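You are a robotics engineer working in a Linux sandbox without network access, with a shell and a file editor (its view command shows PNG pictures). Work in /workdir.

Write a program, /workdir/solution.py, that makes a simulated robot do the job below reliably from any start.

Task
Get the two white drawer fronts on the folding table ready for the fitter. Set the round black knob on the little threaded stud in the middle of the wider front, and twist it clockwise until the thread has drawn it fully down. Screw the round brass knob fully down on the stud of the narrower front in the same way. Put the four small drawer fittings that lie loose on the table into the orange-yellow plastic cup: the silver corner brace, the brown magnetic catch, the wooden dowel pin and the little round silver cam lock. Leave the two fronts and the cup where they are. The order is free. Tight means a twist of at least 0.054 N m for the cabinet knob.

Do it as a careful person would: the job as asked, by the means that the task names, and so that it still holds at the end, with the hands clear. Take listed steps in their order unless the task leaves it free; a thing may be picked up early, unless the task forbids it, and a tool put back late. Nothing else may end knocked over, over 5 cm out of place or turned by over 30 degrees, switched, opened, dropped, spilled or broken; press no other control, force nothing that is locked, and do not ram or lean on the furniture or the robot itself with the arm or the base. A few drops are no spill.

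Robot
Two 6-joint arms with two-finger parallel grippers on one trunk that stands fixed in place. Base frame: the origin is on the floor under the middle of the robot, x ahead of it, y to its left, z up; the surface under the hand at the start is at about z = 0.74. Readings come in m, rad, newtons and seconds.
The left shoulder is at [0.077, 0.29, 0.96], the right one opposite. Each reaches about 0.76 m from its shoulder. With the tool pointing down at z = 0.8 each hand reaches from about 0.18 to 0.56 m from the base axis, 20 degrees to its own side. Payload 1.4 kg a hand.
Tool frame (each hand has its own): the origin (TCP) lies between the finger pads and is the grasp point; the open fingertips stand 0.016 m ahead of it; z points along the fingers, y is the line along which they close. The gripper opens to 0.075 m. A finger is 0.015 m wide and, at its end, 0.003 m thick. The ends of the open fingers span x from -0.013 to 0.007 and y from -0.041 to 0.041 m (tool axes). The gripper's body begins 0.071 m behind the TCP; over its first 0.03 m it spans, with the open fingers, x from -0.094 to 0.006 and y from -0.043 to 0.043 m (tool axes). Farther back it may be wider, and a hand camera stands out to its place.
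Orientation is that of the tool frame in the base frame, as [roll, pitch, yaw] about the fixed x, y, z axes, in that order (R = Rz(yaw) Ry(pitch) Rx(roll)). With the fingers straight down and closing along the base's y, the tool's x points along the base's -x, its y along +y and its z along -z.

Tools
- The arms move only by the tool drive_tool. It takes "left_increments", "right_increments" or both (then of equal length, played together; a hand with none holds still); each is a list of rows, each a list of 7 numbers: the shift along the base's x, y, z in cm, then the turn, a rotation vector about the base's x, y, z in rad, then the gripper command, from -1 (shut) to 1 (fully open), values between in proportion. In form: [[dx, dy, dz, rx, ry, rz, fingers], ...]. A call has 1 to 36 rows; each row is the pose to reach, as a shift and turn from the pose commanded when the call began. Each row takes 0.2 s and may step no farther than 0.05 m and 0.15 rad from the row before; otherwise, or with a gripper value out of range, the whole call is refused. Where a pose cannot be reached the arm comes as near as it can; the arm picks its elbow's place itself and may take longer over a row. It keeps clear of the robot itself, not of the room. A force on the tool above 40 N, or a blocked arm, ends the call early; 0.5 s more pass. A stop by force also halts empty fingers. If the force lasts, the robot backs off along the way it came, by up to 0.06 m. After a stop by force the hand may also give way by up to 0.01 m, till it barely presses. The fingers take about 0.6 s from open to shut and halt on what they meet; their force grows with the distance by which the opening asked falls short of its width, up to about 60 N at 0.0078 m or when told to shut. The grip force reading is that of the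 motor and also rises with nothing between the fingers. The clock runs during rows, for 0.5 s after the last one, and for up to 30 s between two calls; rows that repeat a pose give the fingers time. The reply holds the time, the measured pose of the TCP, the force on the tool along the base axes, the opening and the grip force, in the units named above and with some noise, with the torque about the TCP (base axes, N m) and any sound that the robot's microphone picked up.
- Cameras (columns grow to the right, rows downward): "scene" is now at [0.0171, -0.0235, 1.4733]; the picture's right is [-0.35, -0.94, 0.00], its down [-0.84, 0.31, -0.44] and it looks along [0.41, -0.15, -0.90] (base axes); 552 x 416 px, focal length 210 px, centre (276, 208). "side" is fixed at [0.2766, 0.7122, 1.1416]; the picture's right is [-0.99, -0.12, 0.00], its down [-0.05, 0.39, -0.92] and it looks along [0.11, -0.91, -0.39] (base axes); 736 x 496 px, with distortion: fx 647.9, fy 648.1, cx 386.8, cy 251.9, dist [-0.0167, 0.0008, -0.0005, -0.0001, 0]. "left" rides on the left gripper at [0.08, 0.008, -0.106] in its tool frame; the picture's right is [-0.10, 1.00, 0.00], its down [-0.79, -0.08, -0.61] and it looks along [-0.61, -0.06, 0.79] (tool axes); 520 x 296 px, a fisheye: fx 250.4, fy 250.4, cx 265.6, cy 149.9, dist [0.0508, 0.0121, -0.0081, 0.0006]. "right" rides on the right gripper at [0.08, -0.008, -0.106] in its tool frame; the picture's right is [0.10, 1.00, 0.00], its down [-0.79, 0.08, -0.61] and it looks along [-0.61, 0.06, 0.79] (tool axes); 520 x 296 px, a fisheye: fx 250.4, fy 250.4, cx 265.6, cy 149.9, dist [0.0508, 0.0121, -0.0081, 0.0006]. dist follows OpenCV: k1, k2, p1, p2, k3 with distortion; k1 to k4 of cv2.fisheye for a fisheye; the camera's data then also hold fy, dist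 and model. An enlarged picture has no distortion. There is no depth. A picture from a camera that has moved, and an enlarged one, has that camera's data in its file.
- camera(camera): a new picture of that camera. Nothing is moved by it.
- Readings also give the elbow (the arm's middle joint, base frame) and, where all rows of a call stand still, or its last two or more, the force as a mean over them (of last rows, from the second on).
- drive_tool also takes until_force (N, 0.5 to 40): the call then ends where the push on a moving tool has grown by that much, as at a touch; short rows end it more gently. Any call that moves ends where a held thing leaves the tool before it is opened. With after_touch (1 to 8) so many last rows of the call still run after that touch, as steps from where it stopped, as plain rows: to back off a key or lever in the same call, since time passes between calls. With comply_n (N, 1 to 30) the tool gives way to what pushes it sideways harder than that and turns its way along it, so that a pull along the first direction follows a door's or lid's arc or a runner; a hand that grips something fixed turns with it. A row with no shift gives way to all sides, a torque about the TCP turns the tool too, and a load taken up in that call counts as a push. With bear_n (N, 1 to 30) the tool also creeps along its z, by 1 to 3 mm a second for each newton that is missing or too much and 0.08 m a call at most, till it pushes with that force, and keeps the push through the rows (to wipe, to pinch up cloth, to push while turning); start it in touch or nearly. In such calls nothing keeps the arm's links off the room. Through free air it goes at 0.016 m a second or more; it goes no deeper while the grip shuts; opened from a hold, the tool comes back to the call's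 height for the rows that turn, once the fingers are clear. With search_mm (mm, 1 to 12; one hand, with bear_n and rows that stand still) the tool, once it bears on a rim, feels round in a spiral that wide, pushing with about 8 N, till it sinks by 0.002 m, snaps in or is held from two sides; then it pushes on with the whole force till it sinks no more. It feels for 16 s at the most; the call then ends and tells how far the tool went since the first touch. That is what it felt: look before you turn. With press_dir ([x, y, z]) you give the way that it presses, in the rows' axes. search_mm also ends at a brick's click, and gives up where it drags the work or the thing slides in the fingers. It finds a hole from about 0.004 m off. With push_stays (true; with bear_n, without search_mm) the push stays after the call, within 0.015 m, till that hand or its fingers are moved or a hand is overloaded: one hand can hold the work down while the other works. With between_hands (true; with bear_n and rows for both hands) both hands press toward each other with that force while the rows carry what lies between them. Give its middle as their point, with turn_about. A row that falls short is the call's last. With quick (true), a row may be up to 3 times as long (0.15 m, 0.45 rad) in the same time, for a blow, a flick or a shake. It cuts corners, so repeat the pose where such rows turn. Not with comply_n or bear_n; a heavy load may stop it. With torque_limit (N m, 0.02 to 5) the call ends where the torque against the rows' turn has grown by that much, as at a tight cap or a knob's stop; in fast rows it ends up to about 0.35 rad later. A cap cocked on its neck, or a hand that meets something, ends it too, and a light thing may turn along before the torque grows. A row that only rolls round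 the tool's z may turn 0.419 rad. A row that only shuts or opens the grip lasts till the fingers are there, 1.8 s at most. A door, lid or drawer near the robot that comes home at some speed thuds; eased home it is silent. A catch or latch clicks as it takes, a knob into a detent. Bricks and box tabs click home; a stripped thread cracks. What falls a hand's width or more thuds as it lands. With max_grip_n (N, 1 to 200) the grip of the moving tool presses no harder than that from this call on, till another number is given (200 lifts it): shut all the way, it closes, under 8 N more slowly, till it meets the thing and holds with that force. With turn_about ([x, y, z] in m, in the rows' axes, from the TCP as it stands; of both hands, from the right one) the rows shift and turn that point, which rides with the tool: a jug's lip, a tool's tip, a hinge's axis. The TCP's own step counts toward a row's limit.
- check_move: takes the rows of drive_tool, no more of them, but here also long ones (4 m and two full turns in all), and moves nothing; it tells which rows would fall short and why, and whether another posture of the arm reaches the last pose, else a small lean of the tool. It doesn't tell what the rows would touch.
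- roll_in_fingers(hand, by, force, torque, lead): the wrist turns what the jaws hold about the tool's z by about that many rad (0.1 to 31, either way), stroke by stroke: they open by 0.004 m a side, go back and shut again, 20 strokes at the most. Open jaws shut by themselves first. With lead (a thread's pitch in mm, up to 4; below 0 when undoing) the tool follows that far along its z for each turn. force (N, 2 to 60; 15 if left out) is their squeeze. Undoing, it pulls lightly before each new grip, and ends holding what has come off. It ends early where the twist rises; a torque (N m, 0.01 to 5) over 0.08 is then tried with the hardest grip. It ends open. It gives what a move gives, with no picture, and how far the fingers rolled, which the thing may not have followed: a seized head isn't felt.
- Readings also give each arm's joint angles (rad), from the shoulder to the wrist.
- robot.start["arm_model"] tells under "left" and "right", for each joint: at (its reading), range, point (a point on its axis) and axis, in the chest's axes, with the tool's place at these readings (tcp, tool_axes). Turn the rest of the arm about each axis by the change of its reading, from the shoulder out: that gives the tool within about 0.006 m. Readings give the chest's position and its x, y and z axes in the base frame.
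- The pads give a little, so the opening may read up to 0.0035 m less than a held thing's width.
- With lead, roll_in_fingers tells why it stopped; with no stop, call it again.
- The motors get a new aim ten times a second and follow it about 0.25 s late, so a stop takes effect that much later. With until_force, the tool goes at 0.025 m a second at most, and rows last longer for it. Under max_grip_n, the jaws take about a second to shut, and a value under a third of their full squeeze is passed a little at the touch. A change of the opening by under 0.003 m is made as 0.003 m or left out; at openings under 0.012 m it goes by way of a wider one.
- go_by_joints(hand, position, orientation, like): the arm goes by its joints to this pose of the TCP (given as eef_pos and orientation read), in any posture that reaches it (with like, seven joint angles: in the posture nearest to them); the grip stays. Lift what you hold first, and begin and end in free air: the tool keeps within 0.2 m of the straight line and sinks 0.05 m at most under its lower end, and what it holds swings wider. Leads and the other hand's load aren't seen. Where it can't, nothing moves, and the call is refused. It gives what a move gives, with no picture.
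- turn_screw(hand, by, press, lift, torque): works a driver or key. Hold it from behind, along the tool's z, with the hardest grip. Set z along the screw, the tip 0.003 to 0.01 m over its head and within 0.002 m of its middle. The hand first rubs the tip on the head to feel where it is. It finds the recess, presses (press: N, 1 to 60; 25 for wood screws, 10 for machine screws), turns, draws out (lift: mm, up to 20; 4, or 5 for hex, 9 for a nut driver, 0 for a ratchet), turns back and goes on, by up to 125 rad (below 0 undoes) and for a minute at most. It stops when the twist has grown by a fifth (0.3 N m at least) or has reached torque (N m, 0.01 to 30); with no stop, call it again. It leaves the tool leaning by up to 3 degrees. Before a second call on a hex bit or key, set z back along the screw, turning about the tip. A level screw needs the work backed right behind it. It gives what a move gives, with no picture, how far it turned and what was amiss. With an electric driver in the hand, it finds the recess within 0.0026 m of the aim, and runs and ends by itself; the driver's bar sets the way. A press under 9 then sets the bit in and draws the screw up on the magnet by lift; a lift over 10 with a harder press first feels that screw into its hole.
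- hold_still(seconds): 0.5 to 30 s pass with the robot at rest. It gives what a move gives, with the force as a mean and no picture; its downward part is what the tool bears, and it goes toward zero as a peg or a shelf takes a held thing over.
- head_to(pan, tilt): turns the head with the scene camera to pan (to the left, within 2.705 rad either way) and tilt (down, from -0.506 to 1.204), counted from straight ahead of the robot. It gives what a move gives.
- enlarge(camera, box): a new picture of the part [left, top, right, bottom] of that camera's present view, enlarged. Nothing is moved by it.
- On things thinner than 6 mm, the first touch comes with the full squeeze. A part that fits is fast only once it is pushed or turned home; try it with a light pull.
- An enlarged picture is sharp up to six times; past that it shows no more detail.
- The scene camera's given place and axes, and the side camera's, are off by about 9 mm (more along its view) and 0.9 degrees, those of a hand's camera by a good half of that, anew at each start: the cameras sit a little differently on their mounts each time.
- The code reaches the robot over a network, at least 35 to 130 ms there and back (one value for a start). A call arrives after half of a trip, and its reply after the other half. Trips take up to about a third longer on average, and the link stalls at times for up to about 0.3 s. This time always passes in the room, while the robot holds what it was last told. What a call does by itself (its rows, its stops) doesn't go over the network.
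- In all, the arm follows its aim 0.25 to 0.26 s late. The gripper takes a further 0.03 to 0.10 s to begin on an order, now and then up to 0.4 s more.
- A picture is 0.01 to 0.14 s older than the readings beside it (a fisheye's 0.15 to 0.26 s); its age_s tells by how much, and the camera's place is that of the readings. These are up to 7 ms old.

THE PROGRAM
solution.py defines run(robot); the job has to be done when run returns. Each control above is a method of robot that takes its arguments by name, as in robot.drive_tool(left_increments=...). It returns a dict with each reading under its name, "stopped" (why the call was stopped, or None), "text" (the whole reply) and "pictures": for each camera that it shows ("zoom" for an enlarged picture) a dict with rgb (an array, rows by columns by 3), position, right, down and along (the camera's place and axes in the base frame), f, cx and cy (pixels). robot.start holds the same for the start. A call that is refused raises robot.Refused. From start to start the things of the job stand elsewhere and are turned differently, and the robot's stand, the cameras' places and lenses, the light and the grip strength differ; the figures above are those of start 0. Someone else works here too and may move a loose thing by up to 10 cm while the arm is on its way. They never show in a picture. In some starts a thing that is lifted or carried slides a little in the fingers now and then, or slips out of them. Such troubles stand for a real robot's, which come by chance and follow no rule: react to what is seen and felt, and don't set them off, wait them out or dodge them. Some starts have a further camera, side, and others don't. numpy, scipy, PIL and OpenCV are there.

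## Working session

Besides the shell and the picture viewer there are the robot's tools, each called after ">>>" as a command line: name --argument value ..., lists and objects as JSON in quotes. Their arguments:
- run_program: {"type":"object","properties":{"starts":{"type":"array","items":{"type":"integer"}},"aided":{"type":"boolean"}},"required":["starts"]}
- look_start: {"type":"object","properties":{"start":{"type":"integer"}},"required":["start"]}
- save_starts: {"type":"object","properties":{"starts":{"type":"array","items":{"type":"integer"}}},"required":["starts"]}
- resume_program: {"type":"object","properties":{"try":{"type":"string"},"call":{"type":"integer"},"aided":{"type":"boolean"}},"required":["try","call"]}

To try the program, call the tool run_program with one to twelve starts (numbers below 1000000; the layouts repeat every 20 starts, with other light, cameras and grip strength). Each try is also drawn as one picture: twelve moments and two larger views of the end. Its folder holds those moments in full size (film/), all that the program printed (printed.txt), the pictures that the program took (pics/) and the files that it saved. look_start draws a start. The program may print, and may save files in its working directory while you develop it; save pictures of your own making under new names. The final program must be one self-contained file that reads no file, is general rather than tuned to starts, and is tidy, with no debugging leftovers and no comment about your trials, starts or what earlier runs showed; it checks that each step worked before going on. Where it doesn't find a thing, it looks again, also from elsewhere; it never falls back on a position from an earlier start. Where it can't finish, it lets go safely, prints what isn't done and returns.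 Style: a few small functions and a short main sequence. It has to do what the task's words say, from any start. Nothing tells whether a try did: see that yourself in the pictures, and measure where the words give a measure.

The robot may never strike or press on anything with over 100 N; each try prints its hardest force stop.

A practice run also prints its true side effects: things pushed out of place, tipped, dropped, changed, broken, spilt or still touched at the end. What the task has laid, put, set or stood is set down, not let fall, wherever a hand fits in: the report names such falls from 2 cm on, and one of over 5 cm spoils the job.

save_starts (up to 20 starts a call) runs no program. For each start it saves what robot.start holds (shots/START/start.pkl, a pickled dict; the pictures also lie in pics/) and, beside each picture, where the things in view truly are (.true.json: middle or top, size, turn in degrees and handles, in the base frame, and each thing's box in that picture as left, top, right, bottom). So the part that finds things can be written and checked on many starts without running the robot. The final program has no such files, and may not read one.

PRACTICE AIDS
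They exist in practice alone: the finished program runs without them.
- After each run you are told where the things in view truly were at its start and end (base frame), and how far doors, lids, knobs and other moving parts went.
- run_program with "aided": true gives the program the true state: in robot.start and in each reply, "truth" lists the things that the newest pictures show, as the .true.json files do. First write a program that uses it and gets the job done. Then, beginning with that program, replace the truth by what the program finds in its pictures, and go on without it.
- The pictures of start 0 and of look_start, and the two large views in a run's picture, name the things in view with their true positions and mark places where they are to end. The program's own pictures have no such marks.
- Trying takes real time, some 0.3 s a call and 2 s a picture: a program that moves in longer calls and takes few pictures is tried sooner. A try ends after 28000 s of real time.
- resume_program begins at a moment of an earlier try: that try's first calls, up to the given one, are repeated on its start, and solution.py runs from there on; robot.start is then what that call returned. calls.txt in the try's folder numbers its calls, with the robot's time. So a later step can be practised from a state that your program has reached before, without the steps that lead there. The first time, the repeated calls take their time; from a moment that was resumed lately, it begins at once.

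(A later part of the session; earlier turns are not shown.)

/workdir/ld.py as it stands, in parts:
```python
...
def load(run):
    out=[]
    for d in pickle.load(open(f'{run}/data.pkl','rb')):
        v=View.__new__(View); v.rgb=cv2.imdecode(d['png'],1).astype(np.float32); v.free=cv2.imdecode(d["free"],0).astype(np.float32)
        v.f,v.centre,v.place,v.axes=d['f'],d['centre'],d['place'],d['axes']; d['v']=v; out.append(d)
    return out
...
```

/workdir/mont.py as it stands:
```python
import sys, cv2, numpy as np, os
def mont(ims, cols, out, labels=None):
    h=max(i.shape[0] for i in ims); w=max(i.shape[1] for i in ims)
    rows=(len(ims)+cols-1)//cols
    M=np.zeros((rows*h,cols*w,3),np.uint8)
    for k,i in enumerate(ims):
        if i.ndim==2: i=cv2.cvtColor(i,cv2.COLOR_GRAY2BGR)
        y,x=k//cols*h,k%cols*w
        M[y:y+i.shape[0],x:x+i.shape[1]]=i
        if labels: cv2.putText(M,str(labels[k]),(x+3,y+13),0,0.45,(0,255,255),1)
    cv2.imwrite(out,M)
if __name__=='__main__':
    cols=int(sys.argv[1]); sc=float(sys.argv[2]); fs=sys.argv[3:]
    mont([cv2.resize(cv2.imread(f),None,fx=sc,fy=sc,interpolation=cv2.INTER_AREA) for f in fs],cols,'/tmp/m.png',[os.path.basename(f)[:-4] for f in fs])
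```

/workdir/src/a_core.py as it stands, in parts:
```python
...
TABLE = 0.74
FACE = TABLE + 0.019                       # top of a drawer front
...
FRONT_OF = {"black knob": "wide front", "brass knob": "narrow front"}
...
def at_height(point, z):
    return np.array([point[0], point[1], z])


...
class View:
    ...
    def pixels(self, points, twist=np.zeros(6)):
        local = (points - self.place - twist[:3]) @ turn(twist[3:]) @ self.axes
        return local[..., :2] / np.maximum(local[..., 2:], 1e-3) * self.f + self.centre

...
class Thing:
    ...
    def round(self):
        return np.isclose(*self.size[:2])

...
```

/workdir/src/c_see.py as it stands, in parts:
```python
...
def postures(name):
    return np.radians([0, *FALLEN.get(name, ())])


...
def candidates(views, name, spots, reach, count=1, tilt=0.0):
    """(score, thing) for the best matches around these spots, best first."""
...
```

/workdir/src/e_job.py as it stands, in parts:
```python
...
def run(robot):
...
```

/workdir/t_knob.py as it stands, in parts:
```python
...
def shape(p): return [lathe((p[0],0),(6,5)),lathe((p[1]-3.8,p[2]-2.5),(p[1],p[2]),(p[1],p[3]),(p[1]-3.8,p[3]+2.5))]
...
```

>>> run_program --starts '[120,121,124,127,131,133,136,139]' --aided true

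```text
start 120: the program ran to its end; ended at 1805 s after 756 calls; force stops 0; side effects: front knob1 tipped; picture: runs/018_start120/film.png
truly, at the start (base frame, m): deep drawer front middle [0.41, -0.16, 0.749], turned 90.0 degrees; small drawer front middle [0.4, 0.14, 0.749], turned 90.0 degrees; corner brace middle [0.54, -0.2, 0.746], turned 0.0 degrees; parts cup middle [0.56, -0.01, 0.77], turned 0.0 degrees; magnetic catch middle [0.54, -0.13, 0.746], turned 0.0 degrees; dowel pin middle [0.53, 0.11, 0.745], turned 0.0 degrees; cam lock middle [0.53, 0.18, 0.746], turned 0.0 degrees; cabinet knob middle [0.27, 0.08, 0.754], turned 0.0 degrees; cabinet knob middle [0.27, -0.1, 0.754], turned 0.0 degrees
truly, at the end (base frame, m): deep drawer front middle [0.41, -0.16, 0.749], turned 90.0 degrees; small drawer front middle [0.397, 0.142, 0.749], turned 86.0 degrees; corner brace middle [0.557, -0.01, 0.764], turned 26.0 degrees; parts cup middle [0.571, -0.001, 0.77], turned -1.0 degrees; magnetic catch middle [0.584, 0.01, 0.756], turned 38.0 degrees; dowel pin middle [0.58, -0.013, 0.749], turned -35.0 degrees; cam lock middle [0.589, -0.018, 0.76], turned -18.0 degrees; cabinet knob middle [0.397, 0.142, 0.774], turned 120.0 degrees; sash brush middle [0.491, -0.7, 0.748], turned 0.0 degrees; cabinet knob middle [0.282, -0.118, 0.753], turned 56.0 degrees; claw hammer middle [0.62, -0.416, 0.754], turned 12.0 degrees
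truly, parts that move: heat pump remote power button slides from 0 (shut) to 3 (open) mm: -0 at the start, -0 to -0 on the way, -0 at the end; left nail slides from 0 (shut) to 26 (open) mm: 0 at the start, 0 to 0 on the way, 0 at the end
brace: dropped for practice 0.039
black knob: dropped for practice 0.047
black knob: it is not where it was
black knob: it is not where it was
black knob: it is not where it was
black knob: it is not where it was
black knob: it is not where it was
Not done: black knob.

start 121: the program ran to its end; ended at 1181 s after 637 calls; force stops 0; side effects: magnetic catch was let fall 2 cm into its place; picture: runs/018_start121/film.png
truly, at the start (base frame, m): deep drawer front middle [0.46, -0.11, 0.749], turned 90.0 degrees; small drawer front middle [0.45, 0.19, 0.749], turned 90.0 degrees; corner brace middle [0.59, -0.15, 0.746], turned 0.0 degrees; parts cup middle [0.61, 0.04, 0.77], turned 0.0 degrees; magnetic catch middle [0.59, -0.08, 0.746], turned 0.0 degrees; dowel pin middle [0.58, 0.16, 0.745], turned 0.0 degrees; cam lock middle [0.58, 0.23, 0.746], turned 0.0 degrees; cabinet knob middle [0.32, 0.13, 0.754], turned 0.0 degrees; cabinet knob middle [0.32, -0.05, 0.754], turned 0.0 degrees
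truly, at the end (base frame, m): deep drawer front middle [0.458, -0.107, 0.749], turned 87.0 degrees; small drawer front middle [0.444, 0.193, 0.749], turned 87.0 degrees; corner brace middle [0.627, 0.054, 0.766], turned 35.0 degrees; parts cup middle [0.611, 0.041, 0.77], turned 0.0 degrees; magnetic catch middle [0.609, 0.046, 0.752], turned 35.0 degrees; dowel pin middle [0.613, 0.015, 0.749], turned 2.0 degrees; cam lock middle [0.638, 0.035, 0.752], turned -11.0 degrees; cabinet knob middle [0.444, 0.193, 0.774], turned 117.0 degrees; sash brush middle [0.541, -0.65, 0.748], turned 0.0 degrees
truly, parts that move: left nail slides from 0 (shut) to 26 (open) mm: 0 at the start, 0 to 0 on the way, 0 at the end; heat pump remote power button slides from 0 (shut) to 3 (open) mm: -0 at the start, -0 to -0 on the way, -0 at the end; heat pump remote warmer button slides from 0 (shut) to 3 (open) mm: -0 at the start, -0 to -0 on the way, -0 at the end; heat pump remote cooler button slides from 0 (shut) to 3 (open) mm: -0 at the start, -0 to -0 on the way, -0 at the end
catch: dropped for practice 0.053
black knob: dropped for practice 0.054
Done.

start 124: the program ran to its end; ended at 1128 s after 625 calls; force stops 0; side effects: none; picture: runs/018_start124/film.png
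truly, at the start (base frame, m): deep drawer front middle [0.46, -0.26, 0.749], turned 90.0 degrees; small drawer front middle [0.45, 0.04, 0.749], turned 90.0 degrees; corner brace middle [0.59, -0.3, 0.746], turned 0.0 degrees; parts cup middle [0.61, -0.11, 0.77], turned 0.0 degrees; magnetic catch middle [0.59, -0.23, 0.746], turned 0.0 degrees; dowel pin middle [0.58, 0.01, 0.745], turned 0.0 degrees; cam lock middle [0.58, 0.08, 0.746], turned 0.0 degrees; cabinet knob middle [0.32, -0.02, 0.754], turned 0.0 degrees; cabinet knob middle [0.32, -0.2, 0.754], turned 0.0 degrees
truly, at the end (base frame, m): deep drawer front middle [0.458, -0.259, 0.749], turned 87.0 degrees; small drawer front middle [0.45, 0.045, 0.749], turned 87.0 degrees; corner brace middle [0.633, -0.102, 0.768], turned 17.0 degrees; parts cup middle [0.613, -0.109, 0.77], turned 0.0 degrees; magnetic catch middle [0.629, -0.105, 0.756], turned 13.0 degrees; dowel pin middle [0.597, -0.116, 0.749], turned 15.0 degrees; cam lock middle [0.585, -0.123, 0.76], turned 3.0 degrees; cabinet knob middle [0.458, -0.259, 0.774], turned 85.0 degrees
truly, parts that move: heat pump remote power button slides from 0 (shut) to 3 (open) mm: -0 at the start, -0 to -0 on the way, -0 at the end; heat pump remote warmer button slides from 0 (shut) to 3 (open) mm: -0 at the start, -0 to -0 on the way, -0 at the end; right nail slides from 0 (shut) to 26 (open) mm: 0 at the start, 0 to 0 on the way, 0 at the end; left nail slides from 0 (shut) to 26 (open) mm: 0 at the start, 0 to 0 on the way, 0 at the end; middle nail slides from 0 (shut) to 26 (open) mm: 0 at the start, 0 to 0 on the way, 0 at the end; heat pump remote cooler button slides from 0 (shut) to 3 (open) mm: -0 at the start, -0 to -0 on the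 way, -0 at the end
catch: dropped for practice 0.037
brass knob: dropped for practice 0.029
Done.

start 127: the program ran to its end; ended at 1472 s after 960 calls; force stops 0; side effects: none; picture: runs/018_start127/film.png
truly, at the start (base frame, m): deep drawer front middle [0.41, -0.26, 0.749], turned 90.0 degrees; small drawer front middle [0.4, 0.04, 0.749], turned 90.0 degrees; corner brace middle [0.54, -0.3, 0.746], turned 0.0 degrees; parts cup middle [0.56, -0.11, 0.77], turned 0.0 degrees; magnetic catch middle [0.54, -0.23, 0.746], turned 0.0 degrees; dowel pin middle [0.53, 0.01, 0.745], turned 0.0 degrees; cam lock middle [0.53, 0.08, 0.746], turned 0.0 degrees; cabinet knob middle [0.27, -0.2, 0.754], turned 0.0 degrees; cabinet knob middle [0.27, -0.02, 0.754], turned 0.0 degrees
truly, at the end (base frame, m): deep drawer front middle [0.409, -0.258, 0.749], turned 87.0 degrees; small drawer front middle [0.405, 0.041, 0.749], turned 86.0 degrees; corner brace middle [0.563, -0.106, 0.773], turned 20.0 degrees; parts cup middle [0.561, -0.11, 0.77], turned 0.0 degrees; magnetic catch middle [0.573, -0.105, 0.76], turned 19.0 degrees; dowel pin middle [0.564, -0.107, 0.749], turned 20.0 degrees; cam lock middle [0.585, -0.122, 0.75], turned -30.0 degrees; cabinet knob middle [0.409, -0.258, 0.774], turned 81.0 degrees; claw hammer middle [0.62, -0.516, 0.754], turned 12.0 degrees
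truly, parts that move: heat pump remote power button slides from 0 (shut) to 3 (open) mm: -0 at the start, -0 to -0 on the way, -0 at the end; heat pump remote warmer button slides from 0 (shut) to 3 (open) mm: -0 at the start, -0 to -0 on the way, -0 at the end; heat pump remote cooler button slides from 0 (shut) to 3 (open) mm: -0 at the start, -0 to -0 on the way, -0 at the end
brace: dropped for practice 0.051
brass knob: dropped for practice 0.028
brass knob: the fingertips do not get down beside it
Done.

start 131: the program ran to its end; ended at 1390 s after 793 calls; force stops 0; side effects: magnetic catch was let fall 2 cm into its place; picture: runs/018_start131/film.png
truly, at the start (base frame, m): deep drawer front middle [0.51, -0.11, 0.749], turned 90.0 degrees; small drawer front middle [0.5, 0.19, 0.749], turned 90.0 degrees; corner brace middle [0.64, -0.15, 0.746], turned 0.0 degrees; parts cup middle [0.66, 0.04, 0.77], turned 0.0 degrees; magnetic catch middle [0.64, -0.08, 0.746], turned 0.0 degrees; dowel pin middle [0.63, 0.16, 0.745], turned 0.0 degrees; cam lock middle [0.63, 0.23, 0.746], turned 0.0 degrees; cabinet knob middle [0.37, 0.13, 0.754], turned 0.0 degrees; cabinet knob middle [0.37, -0.05, 0.754], turned 0.0 degrees
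truly, at the end (base frame, m): deep drawer front middle [0.509, -0.111, 0.749], turned 88.0 degrees; small drawer front middle [0.505, 0.194, 0.749], turned 87.0 degrees; corner brace middle [0.655, 0.038, 0.763], turned 30.0 degrees; parts cup middle [0.656, 0.036, 0.77], turned 1.0 degrees; magnetic catch middle [0.661, 0.054, 0.75], turned 2.0 degrees; dowel pin middle [0.672, 0.029, 0.749], turned -32.0 degrees; cam lock middle [0.679, 0.021, 0.76], turned -21.0 degrees; cabinet knob middle [0.505, 0.194, 0.774], turned 114.0 degrees
truly, parts that move: middle nail slides from 0 (shut) to 26 (open) mm: 0 at the start, 0 to 0 on the way, 0 at the end; left nail slides from 0 (shut) to 26 (open) mm: 0 at the start, 0 to 0 on the way, 0 at the end; heat pump remote power button slides from 0 (shut) to 3 (open) mm: -0 at the start, -0 to -0 on the way, -0 at the end; heat pump remote warmer button slides from 0 (shut) to 3 (open) mm: -0 at the start, -0 to -0 on the way, -0 at the end; heat pump remote cooler button slides from 0 (shut) to 3 (open) mm: -0 at the start, -0 to -0 on the way, -0 at the end
brace: dropped for practice 0.029
black knob: dropped for practice 0.052
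Done.

start 133: the program ran to its end; ended at 1407 s after 755 calls; force stops 0; side effects: dowel pin was let fall 2 cm into its place; picture: runs/018_start133/film.png
truly, at the start (base frame, m): deep drawer front middle [0.46, -0.21, 0.749], turned 90.0 degrees; small drawer front middle [0.45, 0.09, 0.749], turned 90.0 degrees; corner brace middle [0.59, -0.25, 0.746], turned 0.0 degrees; parts cup middle [0.61, -0.06, 0.77], turned 0.0 degrees; magnetic catch middle [0.59, -0.18, 0.746], turned 0.0 degrees; dowel pin middle [0.58, 0.06, 0.745], turned 0.0 degrees; cam lock middle [0.58, 0.13, 0.746], turned 0.0 degrees; cabinet knob middle [0.32, 0.03, 0.754], turned 0.0 degrees; cabinet knob middle [0.32, -0.15, 0.754], turned 0.0 degrees
truly, at the end (base frame, m): deep drawer front middle [0.482, -0.21, 0.749], turned 83.0 degrees; small drawer front middle [0.448, 0.095, 0.749], turned 87.0 degrees; corner brace middle [0.633, -0.062, 0.762], turned 34.0 degrees; parts cup middle [0.622, -0.059, 0.77], turned 6.0 degrees; magnetic catch middle [0.624, -0.037, 0.752], turned -3.0 degrees; dowel pin middle [0.629, -0.07, 0.749], turned -28.0 degrees; cam lock middle [0.65, -0.054, 0.75], turned -64.0 degrees; cabinet knob middle [0.482, -0.21, 0.774], turned 68.0 degrees
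truly, parts that move: heat pump remote power button slides from 0 (shut) to 3 (open) mm: -0 at the start, -0 to -0 on the way, -0 at the end; heat pump remote warmer button slides from 0 (shut) to 3 (open) mm: -0 at the start, -0 to -0 on the way, -0 at the end; heat pump remote cooler button slides from 0 (shut) to 3 (open) mm: -0 at the start, -0 to -0 on the way, -0 at the end; left nail slides from 0 (shut) to 26 (open) mm: 0 at the start, 0 to 0 on the way, 0 at the end
brace: dropped for practice 0.058
black knob: dropped for practice 0.027
black knob: the hand has touched nothing
Done.

start 136: the program ran to its end; ended at 1239 s after 631 calls; force stops 0; side effects: front knob1 tipped; picture: runs/018_start136/film.png
truly, at the start (base frame, m): deep drawer front middle [0.36, -0.26, 0.749], turned 90.0 degrees; small drawer front middle [0.35, 0.04, 0.749], turned 90.0 degrees; corner brace middle [0.49, -0.3, 0.746], turned 0.0 degrees; parts cup middle [0.51, -0.11, 0.77], turned 0.0 degrees; magnetic catch middle [0.49, -0.23, 0.746], turned 0.0 degrees; dowel pin middle [0.48, 0.01, 0.745], turned 0.0 degrees; cam lock middle [0.48, 0.08, 0.746], turned 0.0 degrees; cabinet knob middle [0.22, -0.02, 0.754], turned 0.0 degrees; cabinet knob middle [0.22, -0.2, 0.754], turned 0.0 degrees; claw hammer middle [0.57, -0.516, 0.754], turned 12.0 degrees
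truly, at the end (base frame, m): 
truly, parts that move: heat pump remote power button slides from 0 (shut) to 3 (open) mm: -0 at the start, -0 to -0 on the way, -0 at the end; heat pump remote cooler button slides from 0 (shut) to 3 (open) mm: -0 at the start, -0 to -0 on the way, -0 at the end
brace: dropped for practice 0.048
black knob: dropped for practice 0.033
black knob: the fingertips do not get down beside it
black knob: the fingertips do not get down beside it
black knob: the fingertips do not get down beside it
black knob: the fingertips do not get down beside it
black knob: the fingertips do not get down beside it
Not done: black knob.

start 139: the program ran to its end; ended at 1308 s after 684 calls; force stops 0; side effects: none; picture: runs/018_start139/film.png
truly, at the start (base frame, m): deep drawer front middle [0.36, -0.26, 0.749], turned 90.0 degrees; small drawer front middle [0.35, 0.04, 0.749], turned 90.0 degrees; corner brace middle [0.49, -0.3, 0.746], turned 0.0 degrees; parts cup middle [0.51, -0.11, 0.77], turned 0.0 degrees; magnetic catch middle [0.49, -0.23, 0.746], turned 0.0 degrees; dowel pin middle [0.48, 0.01, 0.745], turned 0.0 degrees; cam lock middle [0.48, 0.08, 0.746], turned 0.0 degrees; cabinet knob middle [0.22, -0.02, 0.754], turned 0.0 degrees; cabinet knob middle [0.22, -0.2, 0.754], turned 0.0 degrees
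truly, at the end (base frame, m): deep drawer front middle [0.36, -0.259, 0.749], turned 89.0 degrees; small drawer front middle [0.351, 0.048, 0.749], turned 87.0 degrees; corner brace middle [0.517, -0.109, 0.763], turned 17.0 degrees; parts cup middle [0.512, -0.112, 0.77], turned 0.0 degrees; magnetic catch middle [0.508, -0.097, 0.752], turned 22.0 degrees; dowel pin middle [0.524, -0.124, 0.749], turned -42.0 degrees; cam lock middle [0.528, -0.129, 0.76], turned -17.0 degrees; cabinet knob middle [0.36, -0.259, 0.774], turned 26.0 degrees; claw hammer middle [0.57, -0.516, 0.754], turned 12.0 degrees; sash brush middle [0.441, -0.8, 0.748], turned 0.0 degrees; oak tread sample middle [0.6, 0.28, 0.75], turned 3.0 degrees
truly, parts that move: heat pump remote power button slides from 0 (shut) to 3 (open) mm: -0 at the start, -0 to -0 on the way, -0 at the end; heat pump remote warmer button slides from 0 (shut) to 3 (open) mm: -0 at the start, -0 to -0 on the way, -0 at the end; heat pump remote cooler button slides from 0 (shut) to 3 (open) mm: -0 at the start, -0 to -0 on the way, -0 at the end
cam lock: the cam lock is not where it was
brace: dropped for practice 0.037
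brass knob: dropped for practice 0.059
Done.
```

```bash
cd /workdir; for s in 120 136; do echo $s; grep "TROUBLE\|^== b\|landing\|landed\|look \|grasp\|gripped\|found black\|^    #\|spot black" runs/018_start$s/dev.txt | awk '/== black/{f=1} f' | grep -v "gripped" | sed "s/'//g" | cut -c1-220 | head -42; done; python3 t_look.py 018_start120 018_start136 | cut -c1-250
```

```text
120
== black knob 261 809 459.1
  grasp right [272.2 -85.4 770. ] z [0. 0.] y [-40.7  40.3   0. ] 60.0 tilt 0.0
   spot black knob 0.86 [-0.1  2.4] 0.0
   spot black knob 0.79 [-0.8 -0.1] 0.0
   spot black knob 0.79 [ 1.3 -1.8] 0.0
TROUBLE black knob dropped for practice 0.047 282
  found black knob [(0.44, 281, -104, 740, 92, t68, *), (0.33, 194, 128, 740, 272, t102), (0.33, 275, -103, 740, 86, t102), (0.31, 208, -222, 740, 268, t102)]
== black knob 292 940 501.5
  look black knob [(0.32, 274, -102, 740, 0, 0), (0.36, 280, -103, 740, 86, 68), (0.28, 280, -105, 740, 322, 102)]
    # 314 [(cabine, [0.282, -0.118, 0.753], 56.0, 68, 0.727)]
TROUBLE black knob it is not where it was 314
  found black knob [(0.32, 199, 57, 740, 272, t102), (0.32, 198, 206, 740, 268, t102), (0.32, 284, -104, 740, 92, t68), (0.31, 197, -52, 740, 88, t68)]
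  found black knob [(0.37, 314, -250, 740, 172, t68), (0.37, 314, -251, 740, 170, t68), (0.35, 284, -108, 740, 89, t68), (0.33, 284, -109, 740, 88, t68)]
  found black knob [(0.39, 163, -123, 740, 86, t68), (0.37, 163, -118, 740, 98, t68), (0.33, 161, -129, 740, 75, t102), (0.32, 147, 94, 740, 87, t102)]
  found black knob [(0.22, 462, 11, 740, 5, t68), (0.2, 719, 110, 740, 296, t102), (0.19, 708, 116, 740, 297, t68)]
  found black knob [(0.28, 724, 83, 740, 305, t102), (0.23, 479, 271, 740, 16, t68), (0.22, 699, 170, 740, 0), (0.21, 550, 77, 740, 296, t68)]
  found black knob [(0.39, 286, -108, 740, 84, t68), (0.36, 286, -106, 740, 68, t102), (0.35, 314, -251, 740, 149, t68), (0.34, 286, -107, 740, 68, t102)]
  found black knob [(0.37, 284, -104, 740, 87, t68), (0.26, 298, -103, 740, 282, t68), (0.24, 318, 31, 740, 87, t68), (0.23, 332, 30, 740, 284, t102)]
  found black knob [(0.26, 350, 31, 759, 194, t68), (0.24, 319, 188, 740, 86, t68), (0.23, 319, 188, 740, 90, t68), (0.23, 519, 335, 740, 282, t102)]
  found black knob [(0.3, 393, 15, 740, 347, t68), (0.28, 443, 2, 740, 205, t68), (0.27, 439, 2, 740, 204, t68), (0.27, 452, 15, 740, 342, t68)]
== brass knob 392 1442 817.7
  grasp left [270.8  93.8 770. ] z [0. 0.] y [40.1 40.9  0. ] 60.0 tilt 0.0
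== black knob 498 1765 1027.4
  look black knob [(0.32, 276, -102, 740, 0, 0), (0.37, 282, -103, 740, 92, 68), (0.28, 282, -105, 740, 324, 102)]
    # 502 [(cabine, [0.282, -0.118, 0.753], 56.0, 68, 0.727)]
TROUBLE black knob it is not where it was 502
  found black knob [(0.34, 209, -89, 740, 272, t102), (0.32, 534, 304, 740, 184, t68), (0.31, 197, 222, 740, 270, t102), (0.31, 210, -227, 740, 272, t102)]
  found black knob [(0.4, 311, -252, 740, 162, t68), (0.35, 311, -248, 740, 224, t68), (0.29, 164, 28, 740, 47, t102), (0.27, 312, -240, 740, 6, t102)]
  found black knob [(0.38, 160, -114, 740, 87, t68), (0.34, 174, -164, 740, 0), (0.33, 144, 131, 740, 90, t102), (0.33, 144, 132, 740, 89, t102)]
  found black knob [(0.23, 470, 11, 740, 357, t68), (0.21, 447, 11, 740, -4, t68), (0.19, 593, 62, 740, 223, t68), (0.19, 707, 110, 740, 299, t68)]
  found black knob [(0.26, 723, 81, 740, 304, t102), (0.23, 700, 171, 740, 0), (0.21, 699, 170, 740, 0), (0.21, 482, 269, 740, 16, t68)]
  found black knob [(0.39, 312, -251, 740, 152, t68), (0.39, 312, -251, 740, 157, t68), (0.31, 314, -240, 740, 7, t102), (0.3, 422, -10, 740, 197, t68)]
  found black knob [(0.25, 204, -108, 740, 92, t102), (0.23, 316, -259, 740, 268, t68), (0.21, 308, 35, 740, 81, t68), (0.2, 619, -26, 740, 330, t68)]
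  found black knob [(0.25, 323, 90, 740, 272, t102), (0.25, 326, 138, 740, 268, t102), (0.25, 317, 184, 740, 82, t68), (0.24, 329, 180, 740, 262, t102)]
  found black knob [(0.29, 422, 0, 740, 202, t68), (0.29, 424, 0, 740, 201, t68), (0.28, 404, 14, 740, 339, t68), (0.25, 496, 305, 740, 312, t102)]
== black knob 580 2135 1262.3
  look black knob [(0.29, 275, -103, 740, 0, 0), (0.36, 282, -105, 740, 84, 68), (0.26, 281, -108, 740, 324, 102), (0.2, 281, -100, 740, 0, 180)]
    # 583 [(cabine, [0.282, -0.118, 0.753], 56.0, 68, 0.727)]
TROUBLE black knob it is not where it was 583
  found black knob [(0.32, 533, 304, 740, 184, t68), (0.31, 200, -38, 740, 247, t102), (0.3, 197, 58, 740, 268, t102), (0.29, 662, 313, 740, 182, t68)]
  found black knob [(0.33, 313, -248, 740, 226, t68), (0.31, 313, -247, 740, 228, t68), (0.29, 165, 30, 740, 50, t102), (0.29, 444, 3, 740, 338, t68)]
  found black knob [(0.37, 159, -117, 740, 86, t68), (0.36, 159, -114, 740, 85, t68), (0.33, 143, 129, 740, 98, t102), (0.32, 143, 128, 740, 98, t102)]
136
== black knob 251 809 452.4
  grasp right [ 207.1 -198.6  770. ] z [0. 0.] y [-32.5  47.2   0. ] 60.0 tilt 0.0
   spot black knob 0.93 [-0.9  2. ] 0.0
   spot black knob 0.87 [-0.3  0.4] 0.0
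   spot black knob 0.89 [ 0.3 -0.4] 0.0
TROUBLE black knob dropped for practice 0.033 267
  found black knob [(0.68, 242, -221, 740, 0, t180, *), (0.68, 242, -221, 740, 0, t180), (0.67, 237, -216, 740, 0), (0.66, 238, -216, 740, 0)]
== black knob 277 936 485.6
  look black knob [(0.57, 241, -223, 740, 0, 0), (0.33, 243, -220, 740, 276, 68), (0.28, 242, -218, 740, 276, 102), (0.73, 243, -221, 740, 0, 180)]
    # 299 []
  grasp right [ 249.4 -220.6  757.9] z [-27.5   0. ] y [ 0.  57.3  0. ] 58.0 tilt 180.0
   spot black knob 0.72 [-2.7  0.3] 0.0
   spot black knob 0.67 [1.  0.6] 0.0
TROUBLE black knob the fingertips do not get down beside it 310
  found black knob [(0.56, 244, -217, 740, 0, t180, *), (0.55, 244, -217, 740, 0, t180), (0.54, 239, -213, 740, 0), (0.53, 240, -213, 740, 0)]
== brass knob 320 1126 579.3
  grasp left [209.3 -16.2 770. ] z [0. 0.] y [56.7  8.1  0. ] 46.0 tilt 0.0
== black knob 455 1539 862.8
  look black knob [(0.56, 242, -219, 740, 0, 0), (0.33, 244, -217, 740, 277, 68), (0.3, 238, -216, 740, 279, 102), (0.75, 244, -217, 740, 0, 180)]
    # 478 []
  grasp right [ 250.7 -217.3  757.9] z [-27.5   0. ] y [ 0.  57.3  0. ] 58.0 tilt 180.0
   spot black knob 0.72 [-1.7  0.9] 0.0
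   spot black knob 0.66 [1.6 0.7] 0.0
TROUBLE black knob the fingertips do not get down beside it 489
  found black knob [(0.57, 243, -220, 740, 0, t180, *), (0.56, 243, -220, 740, 0, t180), (0.53, 238, -215, 740, 0), (0.52, 238, -215, 740, 0)]
== black knob 499 1678 923.1
  look black knob [(0.56, 242, -221, 740, 0, 0), (0.36, 242, -219, 740, 322, 68), (0.28, 237, -218, 740, 279, 102), (0.74, 244, -219, 740, 0, 180)]
    # 521 []
  grasp right [ 250.4 -219.2  757.9] z [-27.5   0. ] y [ 0.  57.3  0. ] 58.0 tilt 180.0
   spot black knob 0.74 [-2.2  0.9] 0.0
   spot black knob 0.69 [0.5 0.6] 0.0
TROUBLE black knob the fingertips do not get down beside it 532
  found black knob [(0.56, 243, -220, 740, 0, t180, *), (0.56, 243, -219, 740, 0, t180), (0.55, 238, -215, 740, 0), (0.53, 238, -215, 740, 0)]
== black knob 542 1833 1015.2
  look black knob [(0.56, 242, -221, 740, 0, 0), (0.33, 244, -218, 740, 275, 68), (0.28, 243, -218, 740, 268, 102), (0.75, 244, -219, 740, 0, 180)]
    # 564 []
  grasp right [ 250.3 -219.1  757.9] z [-27.5   0. ] y [ 0.  57.3  0. ] 58.0 tilt 180.0
   spot black knob 0.78 [-2.2  0.9] 0.0
   spot black knob 0.72 [1.  0.6] 0.0
TROUBLE black knob the fingertips do not get down beside it 575
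  found black knob [(0.53, 243, -222, 740, 0, t180, *), (0.53, 243, -221, 740, 0, t180), (0.51, 238, -217, 740, 0), (0.31, 696, -530, 740, 328, t102)]
== black knob 585 1978 1107.5
018_start120 221 brace [0.551, -0.199, 0.748] 26.0 90 [(0.31, 274, 0), (0.38, 115, 90), (0.58, 24, -90)] tint [-0.385  0.001  0.   ]
018_start120 314 black knob [0.282, -0.118, 0.753] 56.0 68 [(0.32, 0, 0), (0.37, 84, 68), (0.28, 97, 102)] tint [-0.616  0.016  0.014]
018_start120 502 black knob [0.282, -0.118, 0.753] 56.0 68 [(0.32, 0, 0), (0.38, 88, 68), (0.28, 324, 102), (0.18, 0, 180)] tint [-0.508  0.022 -0.013]
018_start120 583 black knob [0.282, -0.118, 0.753] 56.0 68 [(0.22, 0, 0), (0.37, 86, 68), (0.27, 322, 102), (0.2, 0, 180)] tint [-0.675  0.018  0.015]
018_start120 664 black knob [0.282, -0.118, 0.753] 56.0 68 [(0.27, 0, 0), (0.38, 85, 68), (0.25, 322, 102), (0.19, 0, 180)] tint [-0.817  0.003  0.014]
018_start120 745 black knob [0.282, -0.118, 0.753] 56.0 68 [(0.3, 0, 0), (0.36, 84, 68), (0.29, 322, 102), (0.2, 0, 180)] tint [-1.091  0.051 -0.02 ]
018_start136 214 brace [0.486, -0.309, 0.746] -28.0 0 [(0.63, 330, 0), (0.38, 90, 90), (0.42, 328, -90)] tint [-0.269  0.013  0.   ]
```

View /tmp/m.png

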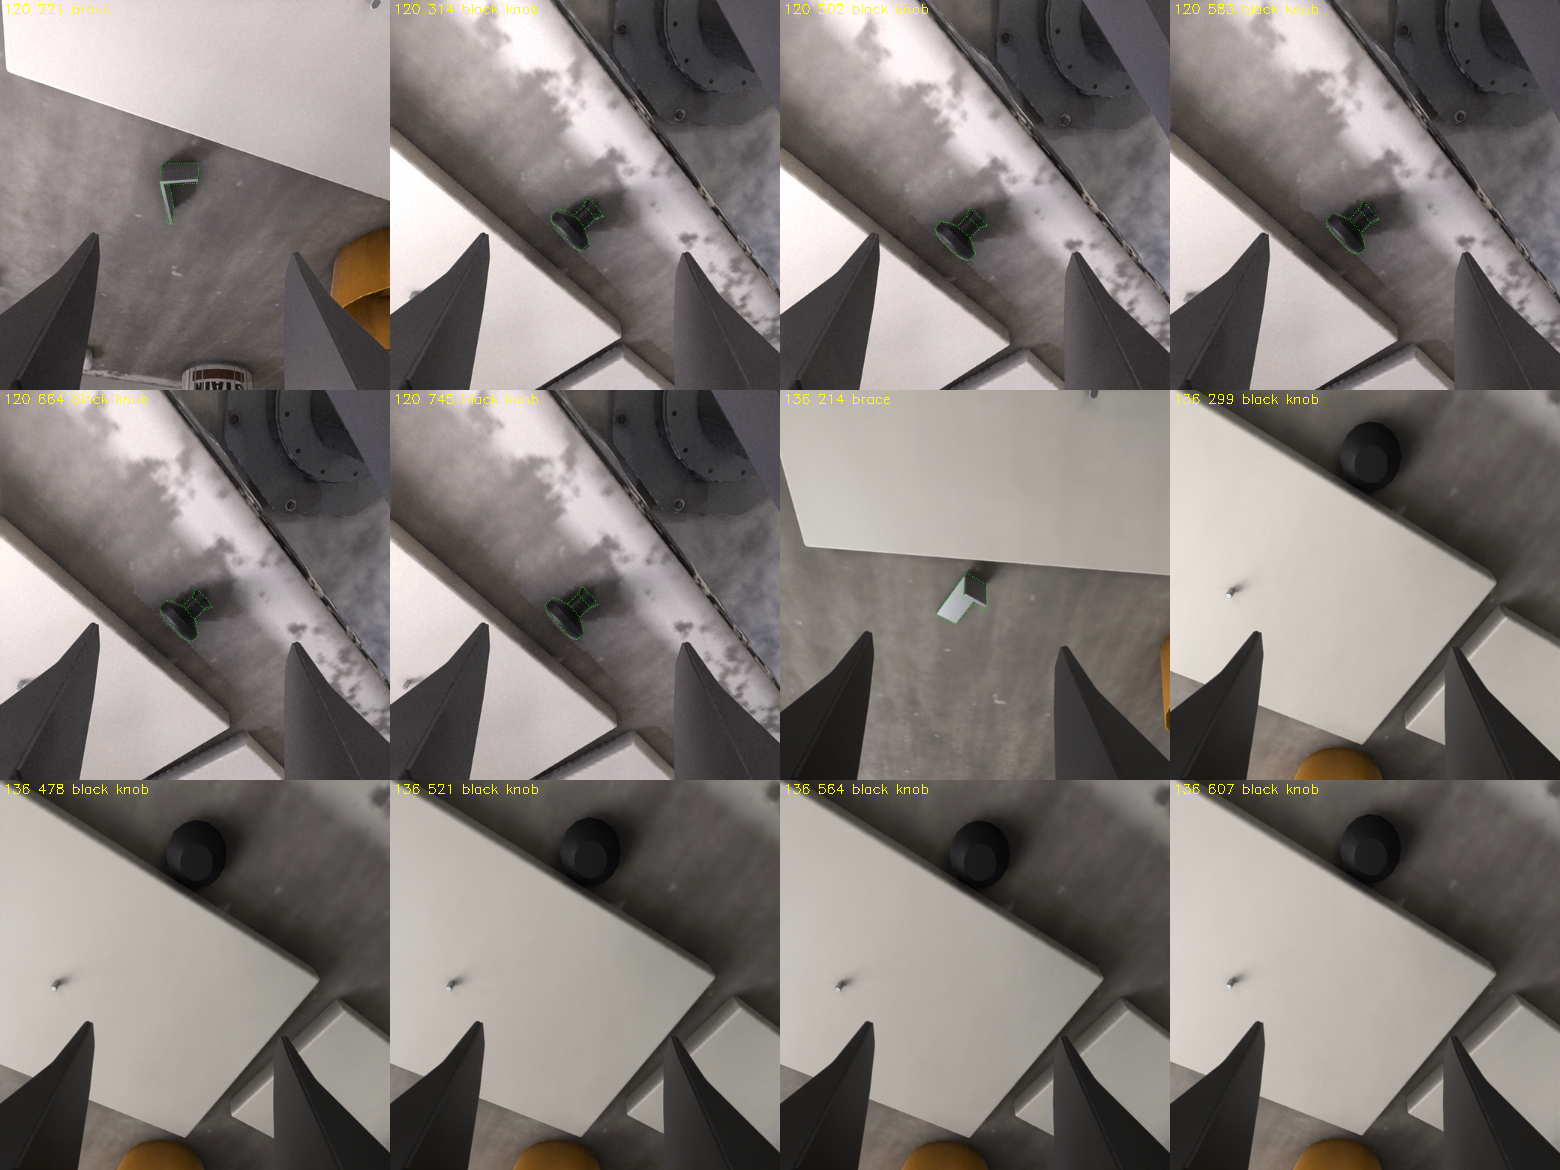

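```bash
cd /workdir; awk '/dropped for practice 0.027/{f=1} f' runs/018_start133/dev.txt | grep -v "learn \|surprise\|settled\|found [cd]\|found bra\|^fronts" | sed "s/'//g" | cut -c1-200 | head -56 | tail -52; echo; awk '/dropped for practice 0.028/{f=1} f' runs/018_start127/dev.txt | grep "TROUBLE\|^== b\|landing\|landed\|look \|grasp\|found brass\|^    #\|spot \|down" | sed "s/'//g" | cut -c1-200 | head -24
```

```text
    # 302 [(cabine, [0.358, -0.136, 0.759], -135.0, 127, 0.732)]
  grasp right [ 362.9 -148.9  756.9] z [26.5  7.1] y [-14.8  55.3   0. ] 58.0 tilt 68.0
   spot black knob 0.88 [ 2.2 -0.6] 267.0
   spot black knob 0.93 [-1.4  1.3] 286.5
  down 1.0 11.5 # 316 t 593.8 tcp [ 383.5 -141.4  768.4] z [30.2  9. ] j6 0.222 F [-3.4 -1.5 11.3] T [-0.31 -0.24 -0.06] w 0.0573 0.1
  touch 11.5 lean 28.6 off [-18.1   1.1   9.3]
  down 1.0 -1.8 # 319 t 598.5 tcp [ 342.9 -149.4  766.6] z [26.2  7.7] j6 0.258 F [ 0.1 -0.6  2. ] T [0.   0.07 0.01] w 0.0576 0.0
  down 4.0 -4.3 # 320 t 600.1 tcp [ 344.6 -148.5  764.1] z [26.1  7.7] j6 0.258 F [-1.6 -0.9  1.9] T [-0.02  0.03 -0.04] w 0.0576 0.0
  down 7.0 -7.7 # 321 t 601.6 tcp [ 344.8 -147.8  760.8] z [26.4  8. ] j6 0.258 F [0.7 0.2 1.3] T [-0.04  0.02  0.04] w 0.0576 0.0
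TROUBLE black knob the hand has touched nothing 321
  found black knob [(0.67, 359, -146, 740, 0, *), (0.67, 359, -146, 740, 0), (0.5, 369, -149, 740, 250, t68), (0.49, 369, -149, 740, 250, t68)]
== brass knob 331 1122 611.0
  grasp left [322.   19.4 770. ] z [0. 0.] y [41.9 39.1  0. ] 60.0 tilt 0.0
   spot brass knob 0.86 [ 1.1 -1.4] 0.0
   spot brass knob 0.84 [-0.1 -1.6] 0.0
   round brass knob [-0.5  0.3  1.6] [-0.3 -0.1] 0.96
   spot brass knob 0.8 [1.3 0.1] 0.0
   round brass knob [-0.   0.1 -0. ] [-0.7  0.4] 0.9
  gripped # 366 t 704.4 tcp [320.8  17.  769. ] z [-0.4 -0.1] j6 -0.014 F [-1.4  0.5  1.7] T [ 0.04 -0.07  0.01] w 0.0304 21.1
  swings [ 1.8 -1.8]
  stud [451.4  81.8 759.5] # 376 [(small , [0.45, 0.09, 0.749], 90.0, 0, 0.74), (cabine, [0.449, 0.093, 0.808], 121.0, 1, 0.793)]
   spot stud 0.58 [ 0.1 -0.7] 0.0
   spot brass knob 0.52 [0.4 4.1] 0.0
   round brass knob [-0.9  0.2  1.7] [1.5 0.1] 1.0
  in hand [-3.1  1.6 28.3] [-0.1 -1.5] tcp [451.4  81.5 821.7]
   spot brass knob 0.51 [-0.1  4.3] 0.0
   round brass knob [-1.4 -0.2  1.7] [ 1.6 -0. ] 1.0
  in hand [-2.7  1.7 28.3] [ 0.  -1.6] tcp [450.7  78.5 800.8]
  over [-0.9  0.3 13. ] # 383 [(small , [0.45, 0.09, 0.749], 90.0, 0, 0.74), (cabine, [0.448, 0.091, 0.787], 120.0, 0, 0.772)]
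  down 1.0 0.1 # 384 t 736.4 tcp [451.6  77.7 796. ] z [ 1.6 -0.4] j6 1.703 F [ 3.5 -1.6  0.4] T [ 0.14  0.25 -0.04] w 0.0304 22.3
  down 4.0 -0.3 # 385 t 738.0 tcp [451.9  77.9 795.6] z [ 1.5 -0.4] j6 1.703 F [-3.9  1.   2.7] T [ 0.06 -0.09  0.  ] w 0.0304 21.8
  pressed # 389 [(small , [0.449, 0.09, 0.749], 90.0, 0, 0.74), (cabine, [0.449, 0.09, 0.782], 121.0, 0, 0.767)]
  pressed # 389 t 741.6 tcp [451.8  77.6 795.5] z [ 1.4 -0.3] j6 1.703 F [-4.5  1.2  3.7] T [ 0.04 -0.18  0.05] w 0.0304 21.5
  turned # 393 [(small , [0.45, 0.09, 0.749], 90.0, 0, 0.74), (cabine, [0.45, 0.09, 0.78], -80.0, 0, 0.765)]
  turned # 393 t 753.1 tcp [453.9  80.4 792.9] z [ 0.9 -0.5] j6 -1.62 F [ 2.9 -3.   1.1] T [0.01 0.11 0.04] w 0.0304 21.7
   spot brass knob 0.85 [0.7 4.5] 0.0
   round brass knob [-0.5 -1.2  1.9] [-0.   0.2] 0.97
  gap 5.6 foot [452.   81.1 764.9] front [451.8  77.7 740.3] 89.3 # 400 [(small , [0.45, 0.09, 0.749], 90.0, 0, 0.74), (cabine, [0.45, 0.09, 0.78], -80.0, 0, 0.765)]
  to turn 9.06 8.78
  gripped # 406 t 778.5 tcp [451.9  81.1 793.4] z [-0.1 -0.1] j6 1.691 F [ 3.3 -1.9  0.5] T [0.08 0.05 0.04] w 0.0304 21.7
  stroke 3.55 # 409 t 794.2 tcp [452.2  79.7 790.8] z [ 0.9 -1. ] j6 -1.667 F [ 3.2 -3.5  0.3] T [-0.05 -0.06  0.04] w 0.0301 19.8
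   spot brass knob 0.87 [0.2 2. ] 0.0
   round brass knob [-0.  -0.3  0.2] [-0.1  0.4] 0.96
  gap 3.6 foot [451.3  82.6 763.2] front [451.3  81.  740.6] 89.1 # 416 [(small , [0.449, 0.092, 0.749], 90.0, 0, 0.74), (cabine, [0.449, 0.092, 0.777], 77.0, 0, 0.763)]
  to turn 5.5 5.66
  gripped # 423 t 821.2 tcp [451.4  83.2 791.4] z [-0.4 -0.2] j6 1.689 F [ 1.  -0.2  1.6] T [ 0.07 -0.03  0.02] w 0.0304 21.7
  stroke 3.56 # 426 t 837.7 tcp [449.9  80.  788.8] z [ 1.1 -1.1] j6 -1.667 F [ 4.  -3.4  0.1] T [0.11 0.18 0.02] w 0.0304 22.0
   spot brass knob 0.86 [-0.2 -0.6] 0.0
   round brass knob [ 0.5  1.8 -2.6] [-0.2  0. ] 0.97
  gap 1.3 foot [450.4  83.7 760.4] front [450.1  82.6 740.1] 89.1 # 433 [(small , [0.448, 0.093, 0.749], 90.0, 0, 0.74), (cabine, [0.448, 0.093, 0.775], -126.0, 0, 0.761)]
  to turn 1.95 2.03
  gripped # 437 t 858.1 tcp [449.9  83.  787.7] z [ 0.  -0.2] j6 1.693 F [ 1.6 -0.4  1.2] T [ 0.04 -0.03  0.03] w 0.0307 21.9

TROUBLE brass knob dropped for practice 0.028 685
  found brass knob [(0.79, 314, -33, 740, 0, *), (0.78, 314, -33, 740, 0), (0.76, 321, -34, 740, 0, t180), (0.75, 321, -34, 740, 0, t180)]
== brass knob 695 1717 971.1
  look brass knob [(0.5, 318, -36, 740, 0, 0), (0.57, 325, -29, 740, 312, 68), (0.42, 320, -33, 740, 314, 102), (0.62, 323, -30, 740, 0, 180)]
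    # 717 []
  grasp right [317.  -29.9 756.9] z [27.5  0. ] y [ 0.  57.3  0. ] 58.0 tilt 180.0
   spot brass knob 0.76 [ 1.  -2.1] 0.0
   spot brass knob 0.76 [0.8 0.1] 0.0
  down 1.0 47.6 # 735 t 1055.4 tcp [317.6 -32.  804.5] z [27.3 -0.1] j6 0.843 F [0.8 0.5 1.6] T [0.02 0.04 0.04] w 0.0594 0.0
TROUBLE brass knob the fingertips do not get down beside it 736
  found brass knob [(0.65, 314, -32, 740, 0, *), (0.64, 314, -32, 740, 0), (0.62, 320, -32, 740, 0, t180), (0.62, 321, -32, 740, 0, t180)]
== brass knob 746 1851 1065.3
  look brass knob [(0.51, 317, -34, 740, 0, 0), (0.55, 324, -27, 740, 316, 68), (0.42, 320, -31, 740, 308, 102), (0.61, 322, -28, 740, 0, 180)]
    # 768 []
  grasp right [316.  -28.2 756.9] z [27.5  0. ] y [ 0.  57.3  0. ] 58.0 tilt 180.0
   spot brass knob 0.75 [ 1.8 -2. ] 0.0
   spot brass knob 0.77 [ 1.9 -1. ] 0.0
  down 1.0 1.1 # 778 t 1137.0 tcp [320.  -32.3 758.1] z [27.5 -0.1] j6 0.831 F [-1.7  0.2  4.8] T [-0.14  0.09 -0.08] w 0.0594 0.1
  landing [378.1 110.5 759.9] 102.0 z [-23.3  28.6]
  down 1.0 -1.6 # 787 t 1156.9 tcp [377.8 107.3 783.8] z [-23.7  28.4] j6 1.513 F [0.7 0.9 0.3] T [-0.12  0.05  0.01] w 0.0306 21.2
  down 4.0 -1.8 # 788 t 1158.5 tcp [383.7 110.  783.6] z [-23.2  29.2] j6 1.497 F [4.2 1.2 1. ] T [-0.13 -0.05 -0.01] w 0.0304 21.9
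  landed # 794 [(cabine, [0.388, 0.097, 0.772], -68.0, 68, 0.749)]
  look brass knob [(0.83, 379, 106, 760, 0, 0), (0.9, 388, 99, 760, 230, 68), (0.57, 377, 108, 760, 50, 102), (0.48, 386, 99, 760, 0, 180)]
    # 817 [(cabine, [0.388, 0.097, 0.772], -68.0, 68, 0.749)]
```

```bash
cd /workdir; sed -n 724,738p runs/018_start127/calls.txt | cut -c1-300; grep -n -B6 -A3 "down 1.0 47.6" runs/018_start127/dev.txt | cut -c1-200;  grep -n -B4 -A1 "down 1.0 11.5" runs/018_start133/dev.txt | cut -c1-200; sed -n 308,318p runs/018_start133/calls.txt | cut -c1-300; cat t_post.py
```

```text
724 1046.9 s enlarge
725 1047.7 s drive_tool
726 1048.4 s drive_tool
727 1049.2 s drive_tool
728 1049.9 s drive_tool
729 1050.7 s drive_tool
730 1051.4 s drive_tool
731 1052.2 s drive_tool
732 1052.9 s drive_tool
733 1053.7 s drive_tool
734 1054.4 s drive_tool
735 1055.4 s drive_tool
736 1056.5 s drive_tool
737 1057.7 s drive_tool
738 1059.0 s drive_tool
556-  look brass knob [(0.5, 318, -36, 740, 0, 0), (0.57, 325, -29, 740, 312, 68), (0.42, 320, -33, 740, 314, 102), (0.62, 323, -30, 740, 0, 180)]
557-    # 717 []
558-  grasp right [317.  -29.9 756.9] z [27.5  0. ] y [ 0.  57.3  0. ] 58.0 tilt 180.0
559-   spot brass knob 0.76 [ 1.  -2.1] 0.0
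560-   spot brass knob 0.76 [0.8 0.1] 0.0
561-    settled 9 [-1.1  0.  31.6] [-2.2  2.7 -0.2]
562:  down 1.0 47.6 # 735 t 1055.4 tcp [317.6 -32.  804.5] z [27.3 -0.1] j6 0.843 F [0.8 0.5 1.6] T [0.02 0.04 0.04] w 0.0594 0.0
563-TROUBLE brass knob the fingertips do not get down beside it 736
564-fronts [(0.78, 413.4, -256.4, 740.0, 87.0), (0.53, 379.0, 39.6, 740.0, 90.6), (0.52, 429.7, 41.5, 740.0, 90.6), (0.47, 420.4, -152.3, 740.0, 85.6), (0.92, 402.8, 40.7, 740.0, 90.6), (0.9, 405.3, 4
565-  found cup [(0.83, 562, -109, 740, 0, '*'), (0.82, 561, -110, 740, 0)]
196-  grasp right [ 362.9 -148.9  756.9] z [26.5  7.1] y [-14.8  55.3   0. ] 58.0 tilt 68.0
197-   spot black knob 0.88 [ 2.2 -0.6] 267.0
198-   spot black knob 0.93 [-1.4  1.3] 286.5
199-    settled 5 [1.1 0.5 1.3] [ 1.3 -3.7  0.8]
200:  down 1.0 11.5 # 316 t 593.8 tcp [ 383.5 -141.4  768.4] z [30.2  9. ] j6 0.222 F [-3.4 -1.5 11.3] T [-0.31 -0.24 -0.06] w 0.0573 0.1
201-  touch 11.5 lean 28.6 off [-18.1   1.1   9.3]
308 577.6 s hold_still
309 577.7 s enlarge
310 579.8 s drive_tool
311 582.1 s drive_tool
312 584.3 s drive_tool
313 586.6 s drive_tool
314 588.8 s drive_tool
315 591.0 s drive_tool
316 593.8 s drive_tool
317 595.0 s drive_tool
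318 596.7 s drive_tool
from ld import *
import sys,time
from multiprocessing import Pool
def one(run):
    out=[]
    for d in load(run):
        tag=d['tag'].replace('fallen ','')
        if tag not in FRONT_OF and tag!='closer': continue
        v=d['v']
        for t in d['truth']:
            if t['name']!='cabinet knob': continue
            P=np.array(t['centre']); base=FACE if P[2]>0.768 else TABLE
            if P[2]>0.785 or P[2]<0.74 or (t['tilt']<10 and base==FACE): continue
            u=v.pixels(P)
            if not(50<u[0]<v.rgb.shape[1]-50 and 50<u[1]<v.rgb.shape[0]-50 and v.free[int(u[1]),int(u[0])]) or norm(P-v.place)>0.4: continue
            best=[]
            for name in FRONT_OF:
                sc=[max([c[0] for c in candidates([v],name,[at_height(P,base)],0.035,1,np.radians(tl))],default=0) for tl in (0,68,102,180)]
                best.append((max(sc),name,sc))
            _,name,sc=max(best)
            el=np.degrees(np.arccos(unit(v.place-P)[2]))
            out.append(f"{run[5:]} {d.get('n')} {d['tag'][:6]} {name[:5]} tilt {t['tilt']} dist {norm(P-v.place):.2f} obl {el:.0f} {np.round(sc,2).tolist()} {'' if abs((0,68,102,180)[int(np.argmax(sc))]-t['tilt'])<12 else 'WRONG'}")
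    return out
if __name__=='__main__':
    runs=[os.path.dirname(f) for f in sorted(glob.glob('runs/01[36]_*/data.pkl'))]
    R=sum(Pool(2).map(one,runs),[]); pickle.dump(R,open('/tmp/post.pkl','wb'))
    print(len(R),Counter(r.split('tilt ')[1].split()[0] for r in R))
    for r in R:
        if 'WRONG' in r or 'tilt 0 ' not in r: print(r.replace('_start','_'))
```

```bash
cd /workdir; cat > t_black.py <<'E'
from ld import *
import ld,sys,time
from multiprocessing import Pool
_outline=ld.outline
def variant(k): ld.outline=(lambda v,p,silhouette=False:_outline(v,p,True)) if k else _outline
def one(run):
    out=[]; seen=set()
    for d in load(run):
        v=d['v']
        if d['tag'] not in('tile','look black knob','fallen black knob','closer'): continue
        for t in d['truth']:
            P=np.array(t['centre']); base=FACE if P[2]>0.768 else TABLE
            if t['name']!='cabinet knob' or P[2]>0.785 or P[2]<0.74 or t['tilt']<10: continue
            u=v.pixels(P)
            if not(50<u[0]<v.rgb.shape[1]-50 and 50<u[1]<v.rgb.shape[0]-50 and v.free[int(u[1]),int(u[0])]): continue
            key=(d['tag'],tuple(P.round(2)))
            if key in seen: continue
            variant(0)
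            best=max((max([c[0] for tl in postures(n) for c in candidates([v],n,[at_height(P,base)],0.035,1,tl)],default=0),n) for n in FRONT_OF)
            if best[1]!='black knob': continue
            seen.add(key); row=[]
            for k in (0,1):
                variant(k); row.append([round(max([c[0] for c in candidates([v],'black knob',[at_height(P,base)],0.035,1,tl)],default=0),2) for tl in postures('black knob')])
            out.append(f"{run[5:].replace('_start','_')} {d['n']} {d['tag'][:6]} tilt {t['tilt']} {row}")
    return out
if __name__=='__main__':
    runs=[os.path.dirname(f) for f in sorted(glob.glob('runs/01[368]_*/data.pkl'))]
    print('\n'.join(sum(Pool(2).map(one,runs,1),[])))
E
time python3 t_black.py
```

```text
multiprocessing.pool.RemoteTraceback: 
"""
Traceback (most recent call last):
  File "/workdir/t_black.py", line 24, in one
    out.append(f"{run[5:].replace('_start','_')} {d['n']} {d['tag'][:6]} tilt {t['tilt']} {row}")
                                                  ~^^^^^
KeyError: 'n'
"""

The above exception was the direct cause of the following exception:

Traceback (most recent call last):
  File "/workdir/t_black.py", line 28, in <module>
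    print('\n'.join(sum(Pool(2).map(one,runs,1),[])))
                        ~~~~~~~~~~~^^^^^^^^^^^^
KeyError: 'n'

real	0m36.890s
user	1m6.204s
sys	0m2.071s
```

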